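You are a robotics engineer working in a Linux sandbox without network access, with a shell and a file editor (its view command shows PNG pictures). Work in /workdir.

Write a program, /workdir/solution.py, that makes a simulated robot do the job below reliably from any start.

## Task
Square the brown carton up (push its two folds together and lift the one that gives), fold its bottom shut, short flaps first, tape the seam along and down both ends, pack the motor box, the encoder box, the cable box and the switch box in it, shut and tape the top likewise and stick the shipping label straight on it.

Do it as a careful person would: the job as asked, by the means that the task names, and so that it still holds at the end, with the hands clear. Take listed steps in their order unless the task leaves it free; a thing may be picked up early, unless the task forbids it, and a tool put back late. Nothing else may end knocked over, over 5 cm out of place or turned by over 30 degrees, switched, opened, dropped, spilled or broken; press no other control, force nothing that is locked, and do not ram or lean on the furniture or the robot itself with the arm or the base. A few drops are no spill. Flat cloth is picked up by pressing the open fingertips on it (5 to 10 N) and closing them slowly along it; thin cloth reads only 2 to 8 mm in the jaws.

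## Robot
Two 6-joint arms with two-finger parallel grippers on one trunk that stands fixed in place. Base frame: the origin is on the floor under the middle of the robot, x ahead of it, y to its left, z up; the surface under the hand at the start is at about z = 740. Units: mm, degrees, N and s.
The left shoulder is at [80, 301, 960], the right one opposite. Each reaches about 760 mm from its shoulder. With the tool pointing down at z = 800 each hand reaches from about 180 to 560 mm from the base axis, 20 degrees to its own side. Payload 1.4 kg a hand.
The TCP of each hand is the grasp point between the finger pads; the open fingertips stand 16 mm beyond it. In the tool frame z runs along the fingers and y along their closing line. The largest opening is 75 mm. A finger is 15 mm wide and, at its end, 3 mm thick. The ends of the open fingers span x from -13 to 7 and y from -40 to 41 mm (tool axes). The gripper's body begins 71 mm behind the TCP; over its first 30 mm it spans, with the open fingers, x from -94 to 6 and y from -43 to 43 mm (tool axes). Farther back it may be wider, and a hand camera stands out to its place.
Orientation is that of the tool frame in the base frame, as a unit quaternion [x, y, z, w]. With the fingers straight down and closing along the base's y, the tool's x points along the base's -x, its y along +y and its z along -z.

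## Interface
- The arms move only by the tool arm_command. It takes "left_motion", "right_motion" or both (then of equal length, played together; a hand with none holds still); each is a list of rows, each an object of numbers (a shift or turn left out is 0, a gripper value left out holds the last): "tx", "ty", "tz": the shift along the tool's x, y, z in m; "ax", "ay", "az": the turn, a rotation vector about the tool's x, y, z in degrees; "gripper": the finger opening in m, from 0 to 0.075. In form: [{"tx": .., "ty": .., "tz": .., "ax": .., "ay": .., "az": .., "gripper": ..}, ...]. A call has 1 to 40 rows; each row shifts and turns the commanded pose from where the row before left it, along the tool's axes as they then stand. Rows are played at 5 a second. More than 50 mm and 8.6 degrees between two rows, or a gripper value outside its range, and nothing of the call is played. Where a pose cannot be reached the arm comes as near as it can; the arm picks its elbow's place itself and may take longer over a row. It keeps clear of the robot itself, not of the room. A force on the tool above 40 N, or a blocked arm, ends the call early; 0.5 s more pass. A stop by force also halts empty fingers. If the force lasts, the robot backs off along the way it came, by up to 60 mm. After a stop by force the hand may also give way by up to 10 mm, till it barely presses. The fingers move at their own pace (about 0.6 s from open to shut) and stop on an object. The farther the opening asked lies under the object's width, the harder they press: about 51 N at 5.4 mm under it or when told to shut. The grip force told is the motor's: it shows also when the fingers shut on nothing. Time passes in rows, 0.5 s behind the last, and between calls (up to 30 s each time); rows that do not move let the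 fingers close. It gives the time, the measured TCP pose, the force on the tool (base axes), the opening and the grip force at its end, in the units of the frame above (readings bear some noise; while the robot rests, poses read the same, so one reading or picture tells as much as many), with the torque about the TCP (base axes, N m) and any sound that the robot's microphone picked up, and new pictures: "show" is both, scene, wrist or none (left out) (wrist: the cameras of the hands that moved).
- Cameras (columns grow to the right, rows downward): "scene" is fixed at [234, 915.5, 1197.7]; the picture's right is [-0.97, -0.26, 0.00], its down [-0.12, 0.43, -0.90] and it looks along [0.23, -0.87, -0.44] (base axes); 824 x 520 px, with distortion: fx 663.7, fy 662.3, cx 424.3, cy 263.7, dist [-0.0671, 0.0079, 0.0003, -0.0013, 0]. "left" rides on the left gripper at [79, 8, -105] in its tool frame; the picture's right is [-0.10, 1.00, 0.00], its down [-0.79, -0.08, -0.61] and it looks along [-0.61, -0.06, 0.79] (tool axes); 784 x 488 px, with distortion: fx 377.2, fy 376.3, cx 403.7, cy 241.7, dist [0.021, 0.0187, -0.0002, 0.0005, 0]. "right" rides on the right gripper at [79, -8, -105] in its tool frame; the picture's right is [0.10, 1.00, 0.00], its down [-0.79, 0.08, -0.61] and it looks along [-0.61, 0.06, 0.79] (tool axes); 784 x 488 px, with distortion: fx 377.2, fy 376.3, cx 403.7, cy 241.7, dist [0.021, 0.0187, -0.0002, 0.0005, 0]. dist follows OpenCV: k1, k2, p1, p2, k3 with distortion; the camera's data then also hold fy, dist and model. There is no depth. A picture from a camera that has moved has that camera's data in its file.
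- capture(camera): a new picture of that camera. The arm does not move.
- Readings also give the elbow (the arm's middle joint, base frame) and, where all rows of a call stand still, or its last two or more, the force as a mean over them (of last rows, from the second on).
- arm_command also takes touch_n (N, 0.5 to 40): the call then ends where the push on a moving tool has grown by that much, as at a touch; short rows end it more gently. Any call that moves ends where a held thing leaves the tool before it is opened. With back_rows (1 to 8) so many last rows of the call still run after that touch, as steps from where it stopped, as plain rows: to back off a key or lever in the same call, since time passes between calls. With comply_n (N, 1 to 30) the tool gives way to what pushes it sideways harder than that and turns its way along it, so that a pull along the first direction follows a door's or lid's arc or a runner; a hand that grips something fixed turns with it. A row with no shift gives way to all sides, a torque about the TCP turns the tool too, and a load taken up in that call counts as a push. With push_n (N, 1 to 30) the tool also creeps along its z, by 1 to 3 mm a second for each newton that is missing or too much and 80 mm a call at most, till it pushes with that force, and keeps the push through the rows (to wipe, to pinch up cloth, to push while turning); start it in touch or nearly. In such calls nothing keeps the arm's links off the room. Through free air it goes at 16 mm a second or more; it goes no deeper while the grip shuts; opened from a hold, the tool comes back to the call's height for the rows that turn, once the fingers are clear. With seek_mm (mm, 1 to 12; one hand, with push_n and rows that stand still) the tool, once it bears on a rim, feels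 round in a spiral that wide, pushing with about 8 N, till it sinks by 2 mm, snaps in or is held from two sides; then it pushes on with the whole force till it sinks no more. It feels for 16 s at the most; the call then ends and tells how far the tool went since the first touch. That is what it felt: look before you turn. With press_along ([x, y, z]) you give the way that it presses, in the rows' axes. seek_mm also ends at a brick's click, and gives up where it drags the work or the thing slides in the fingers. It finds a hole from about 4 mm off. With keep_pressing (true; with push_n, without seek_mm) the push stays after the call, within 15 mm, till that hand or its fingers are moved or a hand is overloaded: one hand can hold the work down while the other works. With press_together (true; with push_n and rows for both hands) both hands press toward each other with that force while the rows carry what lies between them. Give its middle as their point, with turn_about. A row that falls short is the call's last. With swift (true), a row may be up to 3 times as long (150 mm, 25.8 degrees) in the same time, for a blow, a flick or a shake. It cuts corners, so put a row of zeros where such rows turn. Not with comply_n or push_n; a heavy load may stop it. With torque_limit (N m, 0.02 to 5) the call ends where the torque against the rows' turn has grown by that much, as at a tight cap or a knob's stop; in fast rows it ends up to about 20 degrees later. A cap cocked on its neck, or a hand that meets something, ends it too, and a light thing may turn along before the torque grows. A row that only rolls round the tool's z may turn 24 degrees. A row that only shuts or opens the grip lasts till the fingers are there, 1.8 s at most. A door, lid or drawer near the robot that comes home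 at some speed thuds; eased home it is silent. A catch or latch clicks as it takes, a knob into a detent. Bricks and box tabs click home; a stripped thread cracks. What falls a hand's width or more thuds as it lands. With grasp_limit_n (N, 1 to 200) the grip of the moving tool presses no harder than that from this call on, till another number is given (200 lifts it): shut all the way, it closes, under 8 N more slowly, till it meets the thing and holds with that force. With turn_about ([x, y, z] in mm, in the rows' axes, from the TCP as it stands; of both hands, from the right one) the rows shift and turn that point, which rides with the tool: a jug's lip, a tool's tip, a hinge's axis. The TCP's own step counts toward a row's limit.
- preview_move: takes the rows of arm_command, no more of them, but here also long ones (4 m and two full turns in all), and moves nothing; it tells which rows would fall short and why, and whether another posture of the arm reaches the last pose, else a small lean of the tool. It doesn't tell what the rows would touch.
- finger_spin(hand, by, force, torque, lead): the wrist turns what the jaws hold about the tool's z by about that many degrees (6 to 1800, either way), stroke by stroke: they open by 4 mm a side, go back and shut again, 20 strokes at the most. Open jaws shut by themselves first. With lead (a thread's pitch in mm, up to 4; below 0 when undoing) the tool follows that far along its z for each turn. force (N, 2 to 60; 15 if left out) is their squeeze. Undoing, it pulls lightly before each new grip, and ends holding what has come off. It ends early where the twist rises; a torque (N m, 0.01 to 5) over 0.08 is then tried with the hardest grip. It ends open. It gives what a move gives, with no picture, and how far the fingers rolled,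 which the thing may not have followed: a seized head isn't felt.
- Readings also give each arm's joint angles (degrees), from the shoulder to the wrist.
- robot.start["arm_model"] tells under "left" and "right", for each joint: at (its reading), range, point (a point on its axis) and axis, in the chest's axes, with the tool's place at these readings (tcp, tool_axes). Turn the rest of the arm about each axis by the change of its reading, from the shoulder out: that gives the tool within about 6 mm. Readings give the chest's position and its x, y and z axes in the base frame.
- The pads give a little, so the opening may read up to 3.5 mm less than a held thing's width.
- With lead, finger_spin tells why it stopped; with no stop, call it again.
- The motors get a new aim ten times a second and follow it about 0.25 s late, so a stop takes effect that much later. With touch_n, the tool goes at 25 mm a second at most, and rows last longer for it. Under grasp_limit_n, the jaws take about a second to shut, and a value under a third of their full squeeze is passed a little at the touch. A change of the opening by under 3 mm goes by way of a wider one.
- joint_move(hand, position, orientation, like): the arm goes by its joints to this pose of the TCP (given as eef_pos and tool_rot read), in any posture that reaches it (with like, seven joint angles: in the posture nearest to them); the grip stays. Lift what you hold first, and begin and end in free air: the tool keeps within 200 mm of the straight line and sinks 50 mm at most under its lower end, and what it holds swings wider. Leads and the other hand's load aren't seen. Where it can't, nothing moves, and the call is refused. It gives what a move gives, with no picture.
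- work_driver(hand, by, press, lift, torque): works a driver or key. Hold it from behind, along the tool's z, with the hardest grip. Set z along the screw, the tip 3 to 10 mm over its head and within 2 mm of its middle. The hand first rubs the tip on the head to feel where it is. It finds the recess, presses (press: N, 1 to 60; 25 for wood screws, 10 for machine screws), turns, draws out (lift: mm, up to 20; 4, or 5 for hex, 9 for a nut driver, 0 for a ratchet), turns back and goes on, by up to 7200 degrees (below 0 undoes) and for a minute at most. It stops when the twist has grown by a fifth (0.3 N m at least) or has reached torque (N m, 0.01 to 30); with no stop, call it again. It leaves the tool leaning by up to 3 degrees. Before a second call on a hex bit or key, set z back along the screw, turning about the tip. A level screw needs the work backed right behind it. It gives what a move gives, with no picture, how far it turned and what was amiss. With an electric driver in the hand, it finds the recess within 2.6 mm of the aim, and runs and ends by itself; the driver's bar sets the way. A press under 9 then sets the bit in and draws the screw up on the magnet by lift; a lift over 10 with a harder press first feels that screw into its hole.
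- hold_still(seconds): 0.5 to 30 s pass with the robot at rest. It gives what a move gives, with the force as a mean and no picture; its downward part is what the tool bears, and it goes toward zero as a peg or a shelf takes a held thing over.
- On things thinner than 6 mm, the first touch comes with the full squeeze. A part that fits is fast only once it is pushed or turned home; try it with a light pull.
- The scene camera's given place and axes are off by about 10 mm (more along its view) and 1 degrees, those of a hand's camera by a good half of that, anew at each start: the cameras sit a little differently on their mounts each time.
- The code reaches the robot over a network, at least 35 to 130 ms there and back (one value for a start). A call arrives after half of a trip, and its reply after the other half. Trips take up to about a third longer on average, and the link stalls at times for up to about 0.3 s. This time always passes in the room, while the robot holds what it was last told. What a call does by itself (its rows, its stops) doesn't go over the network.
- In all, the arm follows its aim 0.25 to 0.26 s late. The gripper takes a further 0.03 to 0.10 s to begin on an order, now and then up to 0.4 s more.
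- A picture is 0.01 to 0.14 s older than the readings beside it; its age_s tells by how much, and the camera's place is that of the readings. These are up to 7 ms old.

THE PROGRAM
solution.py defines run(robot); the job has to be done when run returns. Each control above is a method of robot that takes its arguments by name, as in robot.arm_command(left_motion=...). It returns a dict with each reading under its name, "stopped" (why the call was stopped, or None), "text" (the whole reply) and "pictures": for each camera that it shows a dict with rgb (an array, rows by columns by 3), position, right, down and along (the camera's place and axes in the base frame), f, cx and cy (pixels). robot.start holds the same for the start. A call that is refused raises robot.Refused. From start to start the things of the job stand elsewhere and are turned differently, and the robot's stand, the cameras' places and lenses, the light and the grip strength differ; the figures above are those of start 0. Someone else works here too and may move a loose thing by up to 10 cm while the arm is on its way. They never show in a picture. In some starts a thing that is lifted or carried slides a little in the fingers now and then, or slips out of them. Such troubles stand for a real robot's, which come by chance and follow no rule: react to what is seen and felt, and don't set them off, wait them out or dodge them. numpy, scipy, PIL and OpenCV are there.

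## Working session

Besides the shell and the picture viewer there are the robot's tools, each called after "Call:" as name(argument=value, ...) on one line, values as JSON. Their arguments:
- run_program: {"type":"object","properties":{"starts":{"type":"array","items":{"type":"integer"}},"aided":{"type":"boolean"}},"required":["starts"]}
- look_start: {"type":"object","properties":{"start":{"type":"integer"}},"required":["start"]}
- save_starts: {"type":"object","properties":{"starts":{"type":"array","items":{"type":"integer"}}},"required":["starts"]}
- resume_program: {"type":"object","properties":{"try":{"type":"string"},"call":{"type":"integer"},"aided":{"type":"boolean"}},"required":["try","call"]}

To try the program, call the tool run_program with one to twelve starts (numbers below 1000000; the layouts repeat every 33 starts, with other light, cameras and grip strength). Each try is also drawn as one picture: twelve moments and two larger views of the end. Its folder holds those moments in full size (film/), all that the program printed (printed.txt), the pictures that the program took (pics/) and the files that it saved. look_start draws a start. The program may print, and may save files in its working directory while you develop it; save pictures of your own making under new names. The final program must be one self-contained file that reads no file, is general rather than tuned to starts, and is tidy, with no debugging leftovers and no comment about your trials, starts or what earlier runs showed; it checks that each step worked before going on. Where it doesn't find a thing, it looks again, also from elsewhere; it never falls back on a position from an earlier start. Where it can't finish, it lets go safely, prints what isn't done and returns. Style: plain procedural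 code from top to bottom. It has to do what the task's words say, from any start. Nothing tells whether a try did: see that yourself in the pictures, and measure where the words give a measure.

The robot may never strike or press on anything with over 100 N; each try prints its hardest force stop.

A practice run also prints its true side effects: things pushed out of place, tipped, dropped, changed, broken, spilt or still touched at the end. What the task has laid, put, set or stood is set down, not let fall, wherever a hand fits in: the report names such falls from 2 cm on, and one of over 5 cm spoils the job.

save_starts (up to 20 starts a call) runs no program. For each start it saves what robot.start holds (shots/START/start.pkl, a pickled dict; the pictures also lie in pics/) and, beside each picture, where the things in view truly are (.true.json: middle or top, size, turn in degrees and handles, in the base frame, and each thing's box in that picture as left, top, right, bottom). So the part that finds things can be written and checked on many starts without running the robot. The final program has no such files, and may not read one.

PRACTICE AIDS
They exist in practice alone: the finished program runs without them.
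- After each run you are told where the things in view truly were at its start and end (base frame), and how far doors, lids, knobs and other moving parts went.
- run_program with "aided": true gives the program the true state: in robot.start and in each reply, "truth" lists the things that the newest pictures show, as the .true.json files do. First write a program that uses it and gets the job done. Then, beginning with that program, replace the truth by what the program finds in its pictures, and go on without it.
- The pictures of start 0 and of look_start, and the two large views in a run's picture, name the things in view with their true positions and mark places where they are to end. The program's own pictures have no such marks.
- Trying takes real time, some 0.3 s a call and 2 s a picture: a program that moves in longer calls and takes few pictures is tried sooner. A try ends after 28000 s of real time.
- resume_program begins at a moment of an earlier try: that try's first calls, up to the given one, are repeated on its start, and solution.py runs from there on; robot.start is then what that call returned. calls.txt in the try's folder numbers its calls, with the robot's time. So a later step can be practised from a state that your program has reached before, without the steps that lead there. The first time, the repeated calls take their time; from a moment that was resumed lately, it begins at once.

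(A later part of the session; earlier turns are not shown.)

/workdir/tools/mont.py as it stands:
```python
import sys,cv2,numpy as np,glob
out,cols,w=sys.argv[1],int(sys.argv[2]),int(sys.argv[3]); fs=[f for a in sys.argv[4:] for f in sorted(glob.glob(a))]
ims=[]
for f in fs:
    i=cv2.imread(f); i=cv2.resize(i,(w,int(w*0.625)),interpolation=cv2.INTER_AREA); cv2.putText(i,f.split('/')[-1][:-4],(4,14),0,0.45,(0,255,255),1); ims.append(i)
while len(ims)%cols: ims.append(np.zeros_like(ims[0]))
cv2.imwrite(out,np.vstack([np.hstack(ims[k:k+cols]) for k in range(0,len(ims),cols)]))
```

View /workdir/runs/114_start121/film.png

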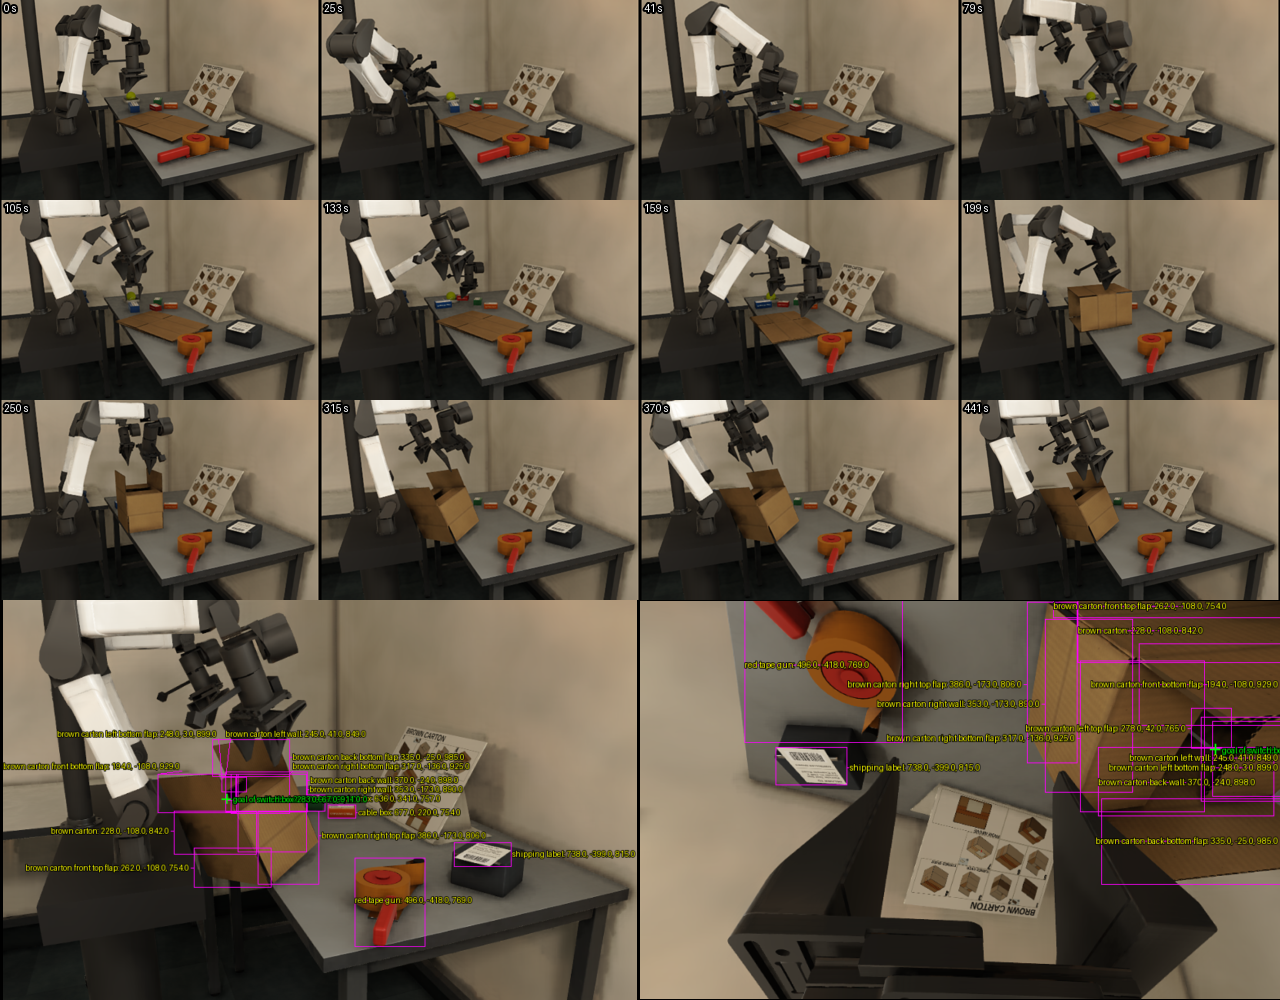

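```bash
cd /workdir && cat src/carton.py | sed -n 95,299p
```

```text
    move(speed=50, **squeeze_poses(fold, yaw, low, 6))
    require_held(np.linalg.norm(right_fold(fold, yaw, angle) - fold) + 6, tolerance=20 + angle / 2)
    return fold


def crack_open(fold, yaw):
    """Push the two folds together and lift the right one; push harder for as long as the carton stays flat."""
    for push, torque in ((21, 0.68), (25, 0.85)):
        move(speed=70, **both([squeeze_poses(fold, yaw, 8, now) for now in (6, push, push, push)]))
        move(speed=40, **rising(fold, yaw, (11, 14, 17, 20, 23, 26), push, torque))
        dev('26')
        move(speed=80, **rising(fold, yaw, (30, 35, 40, 45), push, 0.6))
        dev_note('cracked', push, apart())
        if apart() < 400:
            return
        move(speed=80, **rising(fold, yaw, (35, 25, 15, 8), 7, torque))
    move(speed=50, **both([squeeze_poses(fold, yaw, 1.4, 4), squeeze_poses(fold, yaw, 1.4, 0, gap=9)]))
    raise Failed("the carton does not give")


def raise_walls(fold, yaw, first):
    """Raise the short walls from an angle on, and bend them past square so that they stay."""
    u, frame, inner = heading(yaw), turn(Z, yaw + 90), vec(0, 39, 14)

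    def astride(angle, push=0.0):
        return squeeze_poses(fold, yaw, angle, push, straddle=True)

    def on_top(angle, down, along=0.0):
        spot = right_fold(fold, yaw, angle) - 68 * u + 3 * Z
        R = frame @ turn(X, np.interp(angle, (94, 125), (20, 3))) @ leaning(0, 25)
        return pressing("right", at(spot, R, inner), -down * Z - along * u, inner)

    move(speed=80, **rising(fold, yaw, range(first + 5, 91, 5), 17, 0.45))
    dev('arc')
    require_held(292, tolerance=30)
    wait(2)
    move(speed=150, **both([squeeze_poses(fold, yaw, angle, push) for angle, push in ((70, 1.5), (50, 0.5), (35, 0), (20, 0))]))
    dev('back')
    seat = astride(22)["right"]
    move(right=[shifted(aim("right"), 15 * u + 60 * Z), shifted(seat, 15 * u + 80 * Z)])
    grip(2, right=75)
    move(speed=100, right=shifted(seat, 10 * u))
    dev('seat')
    move(speed=120, **both([astride(angle, 3) for angle in (27, 35, 45, 55, 65, 75, 85, 94)]))
    dev('94')
    move(speed=60, right=on_top(94, 7, 2))
    move(left=[shifted(aim("left"), 50 * Z - 30 * u), REST["left"]])
    dev('top')
    move(speed=100, right=[on_top(100, 7, 1.5), on_top(110, 6.5, 0.5), on_top(120, 5), on_top(128, 5), on_top(135, 5)])
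    dev('135')
    wait(3)
    move(speed=100, right=[on_top(125, 2), on_top(112, 1), on_top(100, 0), shifted(on_top(90, 0), 50 * Z)])


def wall_hold(side, point, yaw, pitch, gap=0.0, push=0.0):
    """Both open fingertips on a short wall; the fingers stand 34 degrees off its normal and are pitched about it."""
    u, v = axes_of(yaw)
    n, a, b = SIGN[side] * u, np.radians(34), np.radians(pitch)
    R = tool(np.cos(a) * n + np.sin(a) * (np.cos(b) * v - np.sin(b) * Z), n)
    return pressing(side, at(point - (LONG / 2 + 4 + gap) * n, R, FINGER_EDGE), push * (n + 0.08 * Z), FINGER_EDGE)


def quarter_turn(middle, yaw, below, ahead, grasp):
    """Take the carton by its short walls and roll it away from the robot by 90 degrees, onto the station.

    below and ahead tell how far it reaches from its walls' middle, grasp where it is held (ahead, up).
    Two fingertips on each wall keep it from swivelling and from folding up under the squeeze."""
    def hold(t, lift=0.0, gap=0.0, push=0.0, ease=0.0):
        a, heading_now = np.radians(90 * t), yaw + (SQUARE_YAW - yaw) * t
        point = middle + (state["square"] - middle) * t + (below * np.cos(a) + ahead * np.sin(a) + lift) * Z
        point = point + turn(heading(heading_now), -90 * t) @ (grasp[0] * heading(heading_now + 90) + grasp[1] * Z)
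        pitch = np.interp(middle[0], (360, 440), (35, 29)) + 90 * t - ease
        return {side: wall_hold(side, point, heading_now, pitch, gap, push) for side in SIDES}

    swing(grips={"left": 75, "right": 75}, **hold(0, 60, 55))
    move(**hold(0, 0, 28))
    move(speed=60, **hold(0, push=7))
    dev('held')
    require_held(248, FINGER_EDGE)
    move(speed=120, spin=30, **both([hold(t, 12, push=7) for t in np.linspace(0, 1, 13)]))
    dev('turned')
    move(speed=40, **hold(1, -3, push=7))
    dev('down')
    require_held(248, FINGER_EDGE)
    move(speed=80, **both([hold(1, 0, 25), hold(1, 25, 55, ease=15), hold(1, 70, 90, ease=40)]))


def slide(middle, yaw, goal, goal_yaw, height, drag=0.7, squeeze=6):
    """Slide the standing carton to another place and heading between two closed fingertips."""
    def touching(side, t, gap, flatter):
        spread, pitch, roll = (55, 95, 90) if side == "left" else (62 + flatter, 42 - 0.6 * flatter, -60)
        u, v = axes_of(yaw + (goal_yaw - yaw) * t)
        n, a, b = SIGN[side] * u, np.radians(spread), np.radians(pitch)
        R = tool(np.cos(a) * n + np.sin(a) * (np.cos(b) * v - np.sin(b) * Z), n) @ turn(Z, roll)
        return at(middle + (goal - middle) * t + (height - TABLE) * Z - (LONG / 2 + 6 + gap) * n, R)

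    def hold(t, gap=0.0, push=0.0):
        u, v = axes_of(yaw + (goal_yaw - yaw) * t)
        way = push * u - (t > 0 and push > 0) * drag * np.sign(goal_yaw - yaw) * v
        return {side: pressing(side, touching(side, t, gap, flatter), SIGN[side] * way) for side in SIDES}

    flatter = max(range(0, 17, 2), key=lambda by: min(8, *(margin("right", *touching("right", t, 28, by)) for t in (0, 1))))
    swing(grips={"left": 0, "right": 0}, **hold(0, 28))
    move(speed=50, **both([hold(0, -4), hold(0, push=2), hold(0, push=squeeze)]))
    require_held(252)
    move(speed=90, spin=25, **both([hold(t, push=squeeze) for t in np.linspace(0, 1, 9)[1:]]))
    dev('slid')
    dev_note('slid', apart())
    move(speed=80, **hold(1, 26))


# ---------------------------------------------------------------- flaps

def on_flap(hinge, inward, angle, radius, gap):
    """A point off the outer face of a flap that is bent in by an angle, and that face's normal."""
    a = np.radians(angle)
    normal = np.sin(a) * Z - np.cos(a) * inward
    return hinge + radius * (np.sin(a) * inward + np.cos(a) * Z) + gap * normal, normal


def bending(angle):
    """The share of its full resistance that a flap puts up at an angle."""
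    return min(1.0, (angle + 2) / 17)


def fold_short_flaps(middle, yaw, top, packed):
    """Bend the short flaps far in and hold them, so that they spring back to about level; boxes stop the right one early."""
    u, _ = axes_of(yaw)

    def hands(angle, push=0.0, radius=58, gap=8):
        poses = {}
        for side in SIDES:
            n, own = SIGN[side] * u, min(angle, 107) if packed and side == "right" else angle
            tilt = np.radians(np.interp(own, (90, 150), (30, 16)))
            spot, normal = on_flap(middle + (top - 6.5 - TABLE) * Z - LONG / 2 * n, n, own, radius, gap)
            pose = reaching(side, spot, tool(np.sin(tilt) * n - np.cos(tilt) * Z, -n), u, (-3, 0, 13), enough=3)
            poses[side] = pressing(side, pose, -push * normal - 5 * (own < angle and push > 0) * Z)
        return poses

    swing(grips={"left": 0, "right": 0}, **hands(0, radius=85, gap=65))
    move(**hands(0, gap=22))
    move(speed=100, **both([hands(angle, 4.3 * bending(angle)) for angle in (0, *np.linspace(15, 154, 10))]))
    dev('short')
    wait(5)
    move(speed=120, **both([hands(angle) for angle in (134, 112, 90, 70)] + [hands(45, radius=75, gap=35)]))
    move(**hands(0, radius=105, gap=62))


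def far_flap_pose(middle, yaw, top, angle, push=0.0, along=-45, radius=66, gap=3, width=44, ahead=0.0):
    """The left hand astride the far flap: the pad of its outer finger bends it, the other lands on the near flap."""
    u, v = axes_of(yaw)
    spot, normal = on_flap(middle + (top - 2.5 - TABLE) * Z + along * u + 86.5 * v, -v, angle, radius, gap)
    return pressing("left", at(spot - width / 2 * v, leaning(yaw, 40)), ahead * u - push * normal)


def fold_long_flaps(middle, yaw, top, packed):
    """Shut the near flap, then the far one; the left hand stays to hold both.

    While the near one is pushed, the left hand braces the empty carton at its far flap. On the packed carton it
    presses the right short flap, which would stand in the way, down on the boxes."""
    u, v = axes_of(yaw)

    def near(angle, push=0.0, radius=62, gap=5, pull=0.0, tilt=50 if packed else 40):
        spot, normal = on_flap(middle + (top - 2.5 - TABLE) * Z + 12 * u - 86.5 * v, v, angle, radius, gap)
        return pressing("right", at(spot, leaning(yaw + 101, tilt, 40)), pull * v - push * normal)

    def near_held(push=17.0, pull=0.0):
        return near(90, push, gap=2, pull=pull, tilt=39)

    def far(angle, push=0.0, **how):
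        return far_flap_pose(middle, yaw, top, angle, push, **how)

    def brace(push=0.0, radius=45, gap=3, width=32):
        return far(0, push, along=10, radius=radius, gap=gap, width=width)

    def hold_down(angle, push=0.0, gap=5, aside=0.0):
        spot, _ = on_flap(middle + (top - 6.5 - TABLE) * Z + LONG / 2 * u + 36 * v, -u, angle, 62, gap)
        return pressing("left", at(spot, turn(u, -aside) @ leaning(yaw, 29), (-3, 0, 13)), -push * Z)

    angles = (0, 8, 16, 24, 32, 40, 50, 60, 70, 80, 90)
    pushes = [near(a, 7.5 * bending(a)) for a in angles[:-2]] + [near(80, 9, gap=3), near(90, 11, gap=2)]
    if packed:
        swing(grips={"left": 0, "right": 0}, left=shifted(hold_down(60), 82 * Z - 30 * u), right=near(0, radius=100, gap=50))
        move(speed=130, left=hold_down(60, gap=20), right=near(0, gap=20))
        move(speed=70, left=[hold_down(70, 2), hold_down(90, 4), hold_down(106, 16, aside=6)])
        move(speed=60, right=pushes)
        move(speed=130, left=[hold_down(95), shifted(hold_down(90), 110 * Z - 30 * u)])
        move(left=far(0, radius=125, gap=14), grips={"left": 44})
        move(speed=110, left=far(0, radius=61, gap=12), right=near_held())
    else:
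        swing(grips={"left": 60, "right": 0}, left=brace(radius=135, gap=22, width=60), right=near(0, radius=100, gap=50))
        move(left=brace(gap=22, width=60), right=near(0, gap=20))
        move(left=brace(gap=12), grips={"left": 32})
        move(speed=60, left=[brace(max(7 * bending(a) * np.cos(np.radians(a + 12)), 0.7)) for a in angles], right=pushes)
        move(speed=110, left=[far(0, along=10, gap=10), far(0, gap=10)], right=near_held(), grips={"left": 44})
    dev('near90')
    angles = (0, 8, 16, 26, 38, 50, 65, 80)
    move(speed=70, left=[far(a, 8.5 * bending(a)) for a in angles],
         right=[near_held(pull=7 * bending(a) * np.cos(np.radians(a))) for a in angles])
    dev('far80')
    move(speed=60, left=far(90, 18, gap=2, ahead=3))
    dev_note('held flaps', tip("left")[2] - top, tip("right")[2] - top)
    state["jammed"] = max(tip(side)[2] for side in SIDES) > top + 16
    require(not state["jammed"], "the long flaps did not go down")
    off = near_held(0)
```

```bash
cd /workdir && ls runs/114_start121/ runs/114_start121/film; ls runs/114_start121/pics | grep png | tr '\n' ' '; head -3 runs/114_start121/calls.txt | cut -c1-250
```

```text
runs/114_start121/:
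calls.txt
film
film.png
pics
printed.txt
solution.py

runs/114_start121/film:
00_0s.png
01_25s.png
02_41s.png
03_79s.png
04_105s.png
05_133s.png
06_159s.png
07_199s.png
08_250s.png
09_315s.png
10_370s.png
11_441s.png
000_left.png 000_right.png 000_scene.png 004_left.png 005_right.png 010_left.png 011_right.png 016_left.png 017_right.png 022_left.png 023_right.png 028_left.png 029_right.png 034_left.png 035_right.png 040_left.png 041_right.png 046_left.png 047_right.png 051_left.png 052_right.png 057_left.png 058_right.png 063_left.png 064_right.png 068_left.png 069_right.png 074_left.png 075_right.png 080_right.png 082_right.png 093_right.png 098_left.png 101_left.png 113_left.png 115_left.png 129_left.png 130_right.png 139_left.png 140_right.png 143_left.png 144_right.png 170_left.png 171_right.png 183_left.png 184_right.png 196_left.png 197_right.png 200_right.png 209_left.png 210_right.png 220_left.png 221_right.png 225_left.png 226_right.png 230_left.png 231_right.png 243_left.png 244_right.png 248_left.png 249_right.png 254_left.png 255_right.png 266_left.png 267_right.png 272_left.png 273_right.png 277_left.png 278_right.png 290_left.png 291_right.png 295_left.png 296_right.png 300_left.png 301_right.png 313_left.png 314_right.png 318_left.png 319_right.png 323_left.png 324_right.png 336_left.png 337_right.png 341_left.png 342_right.png 346_left.png 347_right.png 1 2.1 s arm_command
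2 2.9 s joint_move
3 3.7 s joint_move
```

```bash
cd /workdir && sed -n 165,205p runs/114_start121/calls.txt | cut -c1-160; cd runs/114_start121; python3 ../../tools/mont.py /tmp/m.png 3 520 film/08_250s.png pics/196_left.png pics/197_right.png pics/200_right.png pics/209_left.png pics/210_right.png; cat pics/209_left.json | head -c 600
```

```text
165 252.6 s joint_move
166 252.6 s capture
167 252.9 s capture
168 256.8 s arm_command
169 257.5 s joint_move
170 257.6 s capture
171 262.6 s arm_command
172 264.6 s arm_command
173 268.4 s arm_command
174 270.0 s arm_command
175 276.7 s arm_command
176 277.5 s joint_move
177 278.2 s joint_move
178 278.3 s capture
179 278.6 s capture
180 284.5 s arm_command
181 286.7 s arm_command
182 289.1 s arm_command
183 290.7 s arm_command
184 297.4 s arm_command
185 298.2 s joint_move
186 298.9 s joint_move
187 299.0 s capture
188 299.3 s capture
189 302.0 s arm_command
190 302.8 s joint_move
191 303.5 s joint_move
192 303.6 s capture
193 304.0 s capture
194 307.4 s arm_command
195 308.2 s joint_move
196 308.9 s joint_move
197 309.0 s capture
198 309.3 s capture
199 310.9 s arm_command
200 311.7 s arm_command
201 312.5 s arm_command
202 314.7 s arm_command
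203 315.5 s joint_move
204 318.1 s arm_command
205 318.8 s joint_move
{"position": [253.6, 325.9, 1140.2], "right": [0.9112, 0.0453, 0.4095], "down": [-0.3367, -0.4911, 0.8035], "along": [0.2374, -0.87, -0.4322], "f": 377.2, "cx": 403.7, "cy": 241.7, "fy": 376.3, "dist": [0.021, 0.0187, -0.0002, 0.0005, 0], "model": "radial", "age_s": 0.027}
```

View /tmp/m.png

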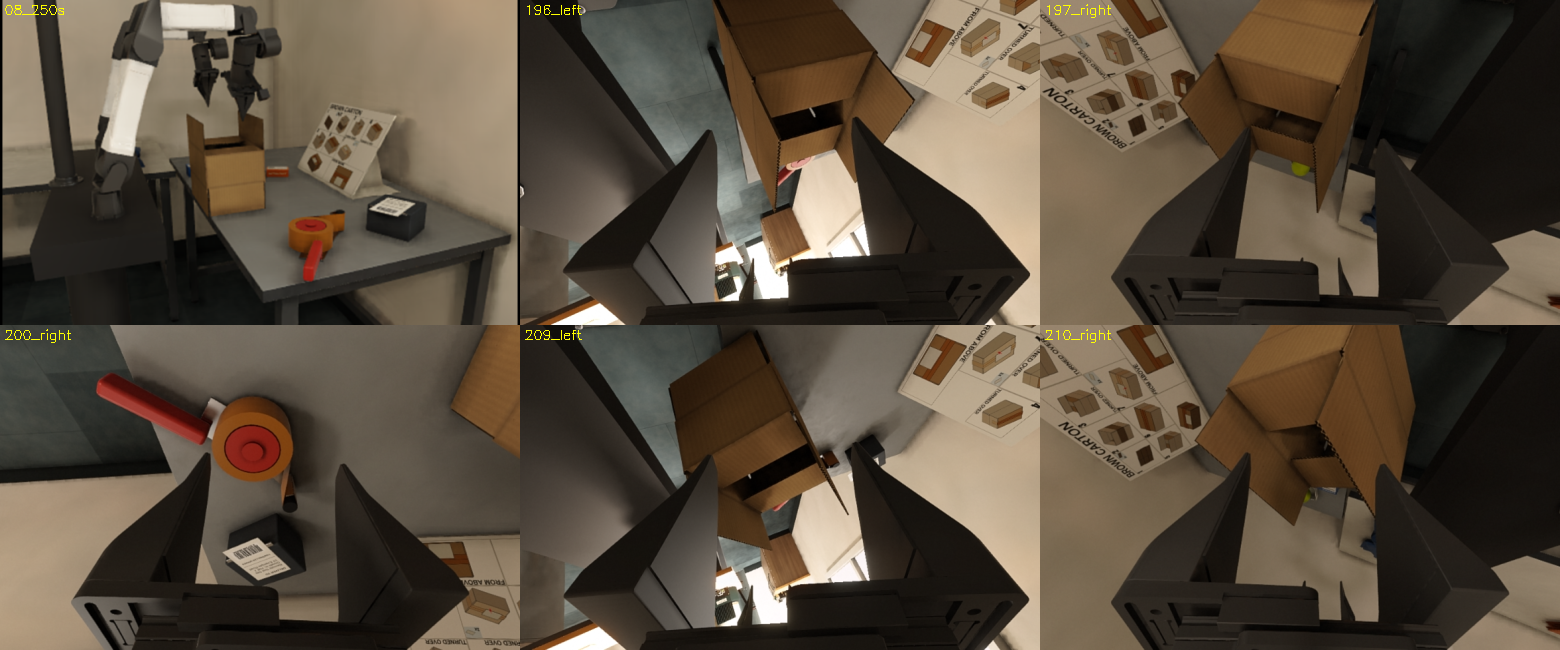

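```bash
cd /workdir && grep -nE "STEP|CARTON|slid|TRUE|TROUBLE|board" runs/112_start88/log.txt | sed -n 1,40p | cut -c1-220; sed -n 1,30p src/carton.py; grep -n "TAPING_YAW *=\|SQUARE_YAW *=\|SQUARE_YAW," src/*.py | head -3
```

```text
1:STEP 0 finding the things | call 0 t=0.0 rt=0 cpu=1
84:STEP 1 making room | call 63 t=68.7 rt=190 cpu=18
119:   TROUBLE Failed('a move was stopped: stopped in row 2 (left hand): the held thing left the tool; the commanded pose is now the measured one') ['make_room:1996', 'move_a_box:1783', 'shift_box:1768', 'set_box_down:17
121:   TRUE c[471.0, 25.0, 742.0] yaw-65.0 tilt0 babo=0 frbo=0 frto=0 lebo=0 leto=0 lewa=2
186:STEP 2 squaring the carton | call 138 t=181.1 rt=383 cpu=24
193:   CARTON flat [506.6 -51.1] -65.2 err u -1.0 v 0.1 yaw -0.2
194:   TRUE c[471.0, 25.0, 742.0] yaw-65.0 tilt0 babo=0 frbo=0 frto=0 lebo=0 leto=0 lewa=2 ribo=-0
205:   CARTON flat [428.9 -38.2] -85.7 
206:   TRUE babo=0 frbo=0 frto=0 lebo=0 leto=0 lewa=2 ribo=-0 rito=-0
248:   CARTON a tube [416.2  31. ] -85.8 err u 0.0 v -1.2 yaw 0.2
249:   TRUE c[417.0, 36.0, 742.0] yaw-86.0 tilt0 babo=0 bato=0 lebo=0 leto=0 lewa=87 ribo=-0 rito=-0
250:STEP 3 turning its bottom up | call 176 t=250.3 rt=519 cpu=27
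265:   CARTON open at the bottom [414.4  24.7] -90.7 err u -3.8 v 0.3 yaw 0.3
266:   TRUE c[327.0, 22.0, 876.0] yaw-91.0 tilt90 babo=0 frbo=0 lebo=0 leto=0 lewa=90 ribo=-0 rito=-0
267:STEP 4 folding the short bottom flaps | call 187 t=280.8 rt=567 cpu=29
280:   CARTON half shut at the bottom [414.6  23.7] -90.9 err u 1.3 v 0.6 yaw 0.1
281:   TRUE c[327.0, 27.0, 876.0] yaw-91.0 tilt90 babo=0 frbo=0 lebo=93 leto=0 lewa=90 ribo=94 rito=-0
283:STEP 5 shutting and taping the bottom | call 198 t=299.4 rt=598 cpu=30
289:#204 t=309.6 slide L[417.5 186.7 903.6] e[-0.6  1.6  0.9] F[-0.9  1.3  0.3] w0.0 R[ 402.  -137.7  896.7] e[-1.5 -1.4 -3. ] F[ 2.   0.4 -0.6] w0.0 
290:#205 t=311.7 slide L[417.7 157.1 903.4] e[ 2.2 21.3 -8.9] F[ 3.   5.8 -0.2] w0.0 R[ 402.4 -108.6  900.6] e[  4.7 -23.4 -13.1] F[ 1.3 -7.   1.3] w0.0 
292:#206 t=315.5 slide L[296.2  65.5 904.1] e[-26.1  14.7 -28.4] F[-2.3  2.1  2.1] w0.0 R[509.4 -93.7 899.3] e[ 28.4 -20.4  -6. ] F[ 0.8 -2.6 -0.7] w0.0 
293:   NOTE slid 252.55
294:#207 t=317.2 slide L[275.7  80.7 904.3] e[ 0.8 -1.5  1.7] F[ 1.1 -0.8 -0.2] w0.0 R[ 529.9 -108.1  902.5] e[ 0.3 -0.4  2.8] F[1.1 0.1 1.2] w0.0 
301:   CARTON half shut at the bottom [402.7  -8.3] -35.2 err u -1.2 v 2.3 yaw -1.2
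302:   TRUE c[351.0, -81.0, 876.0] yaw-34.0 tilt90 babo=0 frbo=0 frto=0 lebo=93 leto=0 lewa=88 ribo=94
310:   TRUE c[358.0, -75.0, 876.0] yaw-33.0 tilt90 babo=89 bato=2 frbo=90 frto=-1 lebo=93 leto=0 lewa=88 ribo=94 rito=-0
318:   CARTON shut at the bottom [406.7  -2.4] -33.2 err u -1.9 v 4.0 yaw -0.2
319:   TRUE c[356.0, -78.0, 876.0] yaw-33.0 tilt90 babo=90 bato=0 frbo=90 frto=1 lebo=94 leto=0 lewa=88 ribo=94 rito=-0
355:   TRUE c[356.0, -79.0, 876.0] yaw-33.0 tilt90 babo=90 bato=-1 frbo=90 frto=2 lebo=93 leto=0 lewa=88 ribo=94 rito=-0
374:   CARTON shut at the bottom [406.2  -6.2] -34.1 err u 0.9 v 1.4 yaw -2.1
375:   TRUE c[356.0, -79.0, 876.0] yaw-32.0 tilt90 babo=90 bato=-1 frbo=90 frto=2 lebo=93 leto=0 lewa=88 ribo=94 rito=-0
377:STEP 6 sliding the carton back | call 259 t=435.4 rt=885 cpu=35
378:#262 t=442.8 slide L[272.   84.5 904.7] e[-1.  -0.5  2. ] F[ 1.8 -1.   0.5] w0.0 R[ 533.5 -104.5  900.9] e[-0.5 -1.5  1.2] F[-8.8 -0.2 -0.6] w0.0 
379:#263 t=445.5 slide L[297.   70.6 901.8] e[-27.7  15.3 -30.2] F[-4.3  4.1 -0.3] w0.0 R[510.5 -89.2 897.5] e[ 28.6 -19.4  -6.9] F[-1.9 -3.1 -1.4] w0.0 
381:#264 t=449.4 slide L[423.6 154.9 901.1] e[  0.5  22.8 -11.3] F[-3.5  6.2 -1.6] w0.0 R[ 411.2 -111.8  898.7] e[ 10.6 -23.3 -11.3] F[ 1.9 -5.1 -0.9] w0.0 
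382:   NOTE slid 253.12
383:#265 t=450.8 slide L[422.3 180.2 903.1] e[1.4 0.8 0.5] F[-0.4 -0.6 -0.3] w0.0 R[ 414.1 -137.8  900.1] e[2.6 0.3 0.4] F[0.8 1.1 0. ] w0.0 
390:   CARTON shut at the bottom [421.6  26.5] -89.7 err u -3.7 v 1.7 yaw 0.3
391:   TRUE c[333.0, 26.0, 876.0] yaw-90.0 tilt90 babo=90 bato=-0 frbo=90 frto=1 lebo=93 leto=0 lewa=88 ribo=94 rito=-0
392:STEP 7 turning it upright | call 268 t=457.0 rt=923 cpu=37


# ---------------------------------------------------------------- squaring and moving the carton

LONG, WIDE = 240.0, 170.0  # from fold to fold
SQUARE_YAW, TAPING_YAW = -90.0, -35.0
FINGER_EDGE = vec(7, 0, 14)


def axes_of(yaw):
    """Level directions along the carton's length (to the robot's right) and across it (away from the robot)."""
    return heading(yaw), heading(yaw + 90)


def apart(local=FINGERTIP):
    return np.linalg.norm(tip("right", local) - tip("left", local))


def require_held(span, local=FINGERTIP, tolerance=20):
    """Check that the fingertips stand as far apart as the carton between them is long."""
    dev_note('apart', apart(local), span)
    require(abs(apart(local) - span) < tolerance, "the hands have no hold of the carton")


def reaching(side, spot, R, axis, local=FINGERTIP, enough=14):
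    """The pose at a spot, leant about an axis as far as the arm's reach calls for."""
    poses = [at(spot, turn(axis, lean) @ R, local) for lean in range(0, 41, 2)]
    return max(poses, key=lambda pose: min(margin(side, *pose), enough))


src/carton.py:6:SQUARE_YAW, TAPING_YAW = -90.0, -35.0
src/job.py:21:    square = station(np.arange(np.clip(middle[0] - 45, 400, 420), 355, -5), 20, SQUARE_YAW, (-150, 260), 136)
src/job.py:26:                       (state["flat"], SQUARE_YAW, 216, 146, 900), (state["flat"] + 15 * X, SQUARE_YAW, 262, 45, 900)]
```

```bash
cd /workdir && cat src/find.py
```

```text
# ---------------------------------------------------------------- calibration and survey

FLAT_CARTON = [np.array([(u, v, z) for u, z in ((-206, 0), (-206, 7), (-35, 11), (35, 0), (204.5, 5), (203, 11))
                         for v in (-135.5, 135.5)])]
GUN_RED = [disc(133, 25.5, 36, (54,)), block((-60, 68), (-11, 11), (12, 46))]
LABEL_ON_FEEDER = [block((-38, 38), (-57, 57), (75,))]
BOARD_LEAN = np.radians(27)
BOARD_DRAWINGS = [np.array([(a, b * np.sin(BOARD_LEAN), b * np.cos(BOARD_LEAN)) for a, b in outline]) for outline in (
    ((54, 13), (54, 79), (147, 79), (147, 13)), ((-149, 36), (-149, 64), (-117, 86), (-55, 64), (-55, 36), (-87, 14)))]
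BOX_SIZE = {"motor box": (100, 55, 40), "encoder box": (75, 50, 35), "cable box": (85, 52, 28), "switch box": (70, 45, 30)}
# Joint angles of the right arm, mirrored for the left one, that show the table from many sides.
SURVEY = [(-15, -8, 91, 78, 5, -14), (12, 20, 62, 70, 0, 0), (56, -25, 105, 75, -13, -103), (-13, 17, 102, 74, 48, -102),
          (59, -39, 158, 21, -26, -101), (-2, -40, 150, 42, 31, -95), (27, 39, 70, 76, 14, -71), (-27, 1, 127, 69, 44, -30),
          (21, -6, 120, 55, 19, -5), (16, 30, 88, 64, 34, 59), (13, -37, 155, 23, 33, 99), (70, -40, 142, 46, -28, 102),
          (-42, 3, 98, 69, 28, -69)]
MIRROR = {"left": vec(-1, 1, 1, 1, -1, -1), "right": np.ones(6)}
ERROR_SPREADS = np.r_[0.6, 0.8, 0.8, 2.5, 2.5, 2.5, 2.5, 2.5, 2.5, 0.3, 7, 7, 7, 0.6, 0.6, 0.6]
FINGER_ENDS = np.array([(6.8, -40.2, 16), (6.8, 40.2, 16)])


def finger_ends(views):
    """The pixels at which one hand's views show the ends of its open fingers."""
    dark = (np.mean([view["masks"]["dark"] for view in views], axis=0) > 0.6).astype(np.uint8)
    patches, ends = cv2.connectedComponents(cv2.morphologyEx(dark, cv2.MORPH_OPEN, np.ones((3, 3), np.uint8)))[1], []
    for x, y in project(views[0], state["mount"][views[0]["side"]], FINGER_ENDS).astype(int):
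        near = patches[y - 70:y + 70, x - 75:x + 75]
        rows, columns = np.nonzero(near == 1 + np.bincount(near[-1], minlength=2)[1:].argmax())
        ends.append((x - 75 + columns[rows < rows[0] + 4].mean(), y - 70 + rows[0]))
    return np.array(ends)


def calibrate(views):
    """Fit both arms' errors to the outline of the flat carton in all views; returns its place, or None."""
    homes = {side: joints_for(side, vec(280, 300 * SIGN[side], 750), DOWN) for side in SIDES}
    own = {side: [view for view in views if view["side"] == side] for side in SIDES}
    ends = {side: finger_ends(own[side]) for side in SIDES}

    def errors_in(x):
        """The arms read true where they touch the table in front of their shoulders."""
        errors = {"left": x[3:19].copy(), "right": x[19:].copy()}
        for side, q in homes.items():
            errors[side][SEAT] -= pose_for(side, q + unread(q, errors[side]))[0] - pose_for(side, q)[0]
        return errors

    def unpack(x):
        errors = errors_in(x)
        return [(camera_pose(view, errors[view["side"]]), x[:3]) for view in views]

    def finger_misses(x):
        return np.concatenate([project(own[side][0], mount_of(side, errors), FINGER_ENDS) - ends[side]
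                               for side, errors in zip(SIDES, (x[3:19], x[19:]))]).ravel()

    place = search(views[::3], FLAT_CARTON, "card", around((400, 0), -90, 160, 80, (-30, 0, 30)), (32, 16, 8))[0]
    x, _, fitting = adjust([(view, FLAT_CARTON, "card") for view in views], np.r_[place, np.zeros(32)],
                           np.r_[50, 50, 20, ERROR_SPREADS, ERROR_SPREADS], unpack, (44, 40, 30, 20, 12, 8, 5), finger_misses)
    dev_fit("calibration", x, finger_misses(x), fitting, len(views))
    if fitting < 0.7:
        return None
    state["errors"] = errors_in(x)
    for side in SIDES:
        resync(side)
    for view in views:
        view["free"] = unhidden(view)
    return x[:3]


def lying_carton(angle):
    """The carton as a tube on its side, its short walls raised to an angle."""
    lean, height = 85 * np.cos(np.radians(angle)), 8 + 170 * np.sin(np.radians(angle))
    return [np.r_[block((-124 - lean, 124 - lean), (-135.5, 135.5), (0,)), block((lean - 124, lean + 124), (-135.5, 135.5), (height,))]]


def standing_carton(top, open_flaps):
    height = top - TABLE
    flaps = [block((-120, 120), (v - 2, v + 2), (height, height + 82)) for v in (-87, 87)]
    return [block((-124, 124), (-89, 89), (0, height + 79 * (open_flaps == 4)))] + flaps * (open_flaps == 2)


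INVERTED_TOP, UPRIGHT_TOP = 930.0, 848.0
OPENINGS = {"flat": 0, "barely open": 9, "a little open": 20, "half open": 40, "nearly square": 60, "a tube": 84}
STAGES = {**{stage: lying_carton(angle) if angle else FLAT_CARTON for stage, angle in OPENINGS.items()},
          "lying on its side": [block((-124, 124), (-136, 54), (0, 178))],
          "lying the other way": [block((-124, 124), (-54, 136), (0, 178))],
          **{f"{how} at the {end}": standing_carton(top, open_flaps) for end, top in (("bottom", INVERTED_TOP), ("top", UPRIGHT_TOP))
             for how, open_flaps in (("open", 4), ("half shut", 2), ("shut", 0))}}
BOTTOM_FACES = {"shut at the bottom": Z, "lying on its side": Y, "open at the top": -Z, "lying the other way": -Y}


def box_shape(size):
    return [block((-size[0] / 2, size[0] / 2), (-size[1] / 2, size[1] / 2), (0, size[2]))]


def box_in(views, name):
    """A box's place; it is noted whether it lies on its base or on its side."""
    length, width, height = BOX_SIZE[name]
    starts = starts_at([spot for spot in spots_of(views, BOX_COLOUR[name], height / 2) if spot[1] > -200], (0, 45, 90, 135))
    fitting, place = best_fit(views, box_shape(BOX_SIZE[name]), BOX_COLOUR[name], starts)
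    state["size"][name] = BOX_SIZE[name]
    if fitting < 0.7:
        on_side, other_place = best_fit(views, box_shape((length, height, width)), BOX_COLOUR[name], starts)
        if on_side > fitting + 0.2:
            fitting, place, state["size"][name] = on_side, other_place, (length, height, width)
    return place if fitting > 0.62 and place[0] > 180 else None


def gun_in(views):
    spots = [spot for spot in spots_of(views, "gun red", 54, 1000, 7000) if spot[1] < -100]
    return locate(views, GUN_RED, "gun red", starts_at(spots, range(-30, 91, 30), (133, 25.5)), 0.45)


def label_in(views):
    return locate(views, LABEL_ON_FEEDER, "white", starts_at(spots_of(views, "white", 75, 1000, 12000), (-120, -90, -60)))


def board_in(views):
    spots = [spot for spot in spots_of(views, "card", 41, 1500, 9000) if spot[0] > 450]
    return locate(views, BOARD_DRAWINGS, "card", starts_at(spots, (-105, -90, -75), (100, 21)), 0.45, 8)


def ball_in(views):
    spots = starts_at(spots_of(views, "yellow", 37, 1000, 6000), (0,))
    ball = [np.concatenate([disc(0, 0, 33 * np.cos(a), (37 + 33 * np.sin(a),)) for a in np.radians((-30, 0, 30, 60, 89))])]
    return locate(views, ball, "yellow", spots, 0.3, 8)


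GRID = block(range(160, 900, 10), range(-700, 700, 10), (TABLE,))


def on_table_top(view, points, image, scale=1):
    """What an image of a view shows at points of the table top, and which of them it faces unhidden."""
    camera = camera_pose(view)
    pixels, rays_out = project(view, camera, points).astype(np.float32)[None], points - camera[0]
    facing = (rays_out @ camera[1][:, 2] > 40) & (np.linalg.norm(rays_out, axis=1) < 2 * (camera[0][2] - TABLE))
    free = cv2.remap(view["free"].astype(np.uint8), pixels / COARSE, None, cv2.INTER_NEAREST)[0]
    return cv2.remap(image.astype(np.float32), pixels / scale, None, cv2.INTER_LINEAR)[0], facing & (free > 0)


def bare_table(views):
    """For each point of the grid, whether most views that face it show the bare table top there."""
    return sum(np.multiply(*on_table_top(view, GRID, layer(view, "grey")[1], COARSE)) for view in views) > 0


def right_edge(views):
    """How far the table reaches to the right: the line beyond the tape gun across which all views change in brightness."""
    handle, yaw = state["gun"]
    ys = np.arange(min(handle[1] + 133 * np.sin(np.radians(yaw)), state["label"][0][1]) - 50, -720, -3)
    steps, counts = 0, 0
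    for view in views:
        spots = block(handle[0] + np.arange(0, 500, 10), ys, (TABLE,))
        light, seen = (a.reshape(-1, len(ys)) for a in on_table_top(view, spots, view["light"]))
        seen = seen[:, 3:] & seen[:, :-3]
        steps, counts = steps + (np.minimum(abs(light[:, 3:] - light[:, :-3]), 0.2) * seen).sum(0), counts + seen.sum(0)
    steps = steps / (counts + 40)
    dev_edge(ys, steps)
    return ys[np.nonzero(steps > 0.85 * steps.max())[0][-1]]


def is_table(spot):
    return state["table"][np.linalg.norm(GRID - spot, axis=1) < 50].mean() > 0.85


def note_box(name, middle, yaw):
    length, width, height = state["size"][name]
    state["room"][name] = (middle, yaw, length / 2, width / 2, TABLE + height)


def note_gun(handle, yaw):
    state["gun"], frame = (handle, yaw), turn(Z, yaw)
    if not state["gun_touched"]:
        state["gun_at_first"] = state["gun"]
    state["room"].update(roll=(handle + frame @ vec(133, 25, 0), yaw, 50, 50, TABLE + 58),
                         handle=(handle + frame @ vec(10, 0, 0), yaw, 72, 12, TABLE + 47),
                         roller=(handle + frame @ vec(210, -18, 0), yaw, 38, 28, TABLE + 55))


def note_label(middle, yaw):
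    yaw = wrap(yaw + 90, 180) - 90
    state["label"], state["room"]["feeder"] = (middle, yaw), (middle + 14 * heading(yaw + 90), yaw, 60, 72, TABLE + 75)


def note_carton(stage, middle, yaw, seen=False):
    length, width, height = abs(np.concatenate(STAGES[stage])).max(0)
    state["room"]["carton"] = (middle, yaw, length, width, TABLE + height)
    state.update(stage=stage, carton=(middle, yaw), seen=seen)


def carton_views(sides=SIDES, azimuth=66, distance=455):
    middle, *_, top = state["room"]["carton"]
    target = middle + (top - TABLE) / 2 * Z
    elevation = np.interp(target[2], (750, 800, 870), (52, 44, 35))
    return look_from(**{side: view_pose(side, target, distance, -azimuth * SIGN[side], elevation, 25 * SIGN[side]) for side in sides})


def find_carton(*stages, sides=SIDES):
    """Look for the carton near where it was, and note which of these stages it shows; returns the views."""
    views = []
    for azimuth, distance in ((66, 455), (36, 505), (81, 505)):
        views += carton_views(sides, azimuth, distance)
        fits_found = []
        for stage in stages:
            fits_found.append((*best_fit(views, STAGES[stage], "card", around(*state["carton"], turns=(-20, 0, 20)), 5), stage))
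            if fits_found[-1][0] > 0.75:
                break
        fitting, place, stage = max(fits_found, key=lambda fit: fit[0])
        if fitting > 0.45:
            note_carton(stage, *on_table(place), seen=True)
            dev_carton(views)
            return views
    raise Failed("the carton is not " + " or ".join(stages))


def carton(*other_stages):
    """The carton's place; it is looked for unless it has been seen since it was last touched."""
    if not state["seen"]:
        find_carton(*dict.fromkeys((state["stage"], *other_stages)))
    return state["carton"]


def find_rolled_carton():
    """Look at the carton whose bottom is taped; its outline is alike every way up, but the tape's ends on the short walls tell."""
    views = find_carton(*dict.fromkeys((state["stage"], *BOTTOM_FACES)))
    (middle, yaw), centre = state["carton"], STAGES[state["stage"]][0].mean(0)

    def warmth(view, way):
        patch = centre - SIGN[view["side"]] * 124 * X + [a * way + b * cross(X, way) for a in range(54, 79, 4) for b in range(-12, 13, 4)]
        pixels = project(view, camera_pose(view), placed(patch, (*middle[:2], yaw))).astype(np.float32)[None]
        return np.median(cv2.remap(view["warmth"].astype(np.float32), pixels, None, cv2.INTER_NEAREST, borderMode=cv2.BORDER_REPLICATE))

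    warmths = {stage: np.mean([warmth(view, way) for view in views[:2]]) for stage, way in BOTTOM_FACES.items()}
    stage = max(warmths, key=warmths.get)
    dev_note('taped end', stage, *warmths.values())
    if warmths[stage] > warmths[state["stage"]] + 0.25:
        find_carton(stage)


def flaps_stand(views, end, how, folded):
    """Whether the views show the flaps that stand up at one stage and are folded at the next."""
    middle, yaw = state["carton"]
    share = max(coverage([view], STAGES[f"{how} at the {end}"], (*middle[:2], yaw), "card", STAGES[f"{folded} at the {end}"])
                for view in views)
    dev_note('flaps', how, share)
    return share > 0.65


def find_box(name, near):
    targets = [near, vec(350, 330, TABLE), vec(600, 400, TABLE), vec(600, 120, TABLE), vec(260, 100, TABLE)]
    note_box(name, *on_table(find(name, "left", targets, 330, lambda views: box_in(views, name))))


def find_gun(near):
    note_gun(*on_table(find("tape gun", "right", [near], 380, gun_in)))


def find_label(near):
    note_label(*on_table(find("label", "right", [near + 75 * Z], 260, label_in)))


def survey():
    """Look round with both hands, calibrate the arms and note where everything is."""
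    state["room"] = {"things": (vec(500, 0, 0), 0, 600, 900, 830), "board": (vec(900, 0, 0), 0, 345, 320, 1010)}
    views, flat = [], None
    for tilt in (0, 8):
        for q in SURVEY:
            views += look_from(**{side: pose_for(side, (q - tilt * np.eye(6)[3]) * MIRROR[side]) for side in SIDES})
        flat = calibrate(views)
        if flat is not None:
            break
    require(flat is not None, "the flat carton is nowhere to be seen")
    note_carton("flat", *on_table(flat))
    for name in BOX_SIZE:
        place = box_in(views, name)
        if place is None:
            find_box(name, vec(450, 300, TABLE))
        else:
            note_box(name, *on_table(place))
    for place, note, look_again, near in ((gun_in(views), note_gun, find_gun, vec(430, -350, TABLE)),
                                          (label_in(views), note_label, find_label, vec(650, -350, TABLE))):
        if place is None:
            look_again(near)
        else:
            note(*on_table(place))
    board, ball = board_in(views), ball_in(views)
    foot, yaw = on_table(find("instruction board", "right", [vec(700, 0, 800)], 450, board_in) if board is None else board)
    del state["room"]["things"], state["room"]["board"]
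    for step in range(6):
        front = 44 * step * np.tan(BOARD_LEAN)
        state["room"]["board", step] = (foot + (193 + front) / 2 * heading(yaw + 90), yaw,
                                        210, (193 - front) / 2, TABLE + 44 * (step + 1))
    if ball is not None:
        state["room"].update(dish=(on_table(ball)[0], 0, 60, 60, TABLE + 22), ball=(on_table(ball)[0], 0, 33, 33, TABLE + 70))
    state["table_edge"] = right_edge(views)
    state["table"] = bare_table(views) | (gaps_to(state["room"].values(), GRID[:, None], 0).min(1) < 25)
```

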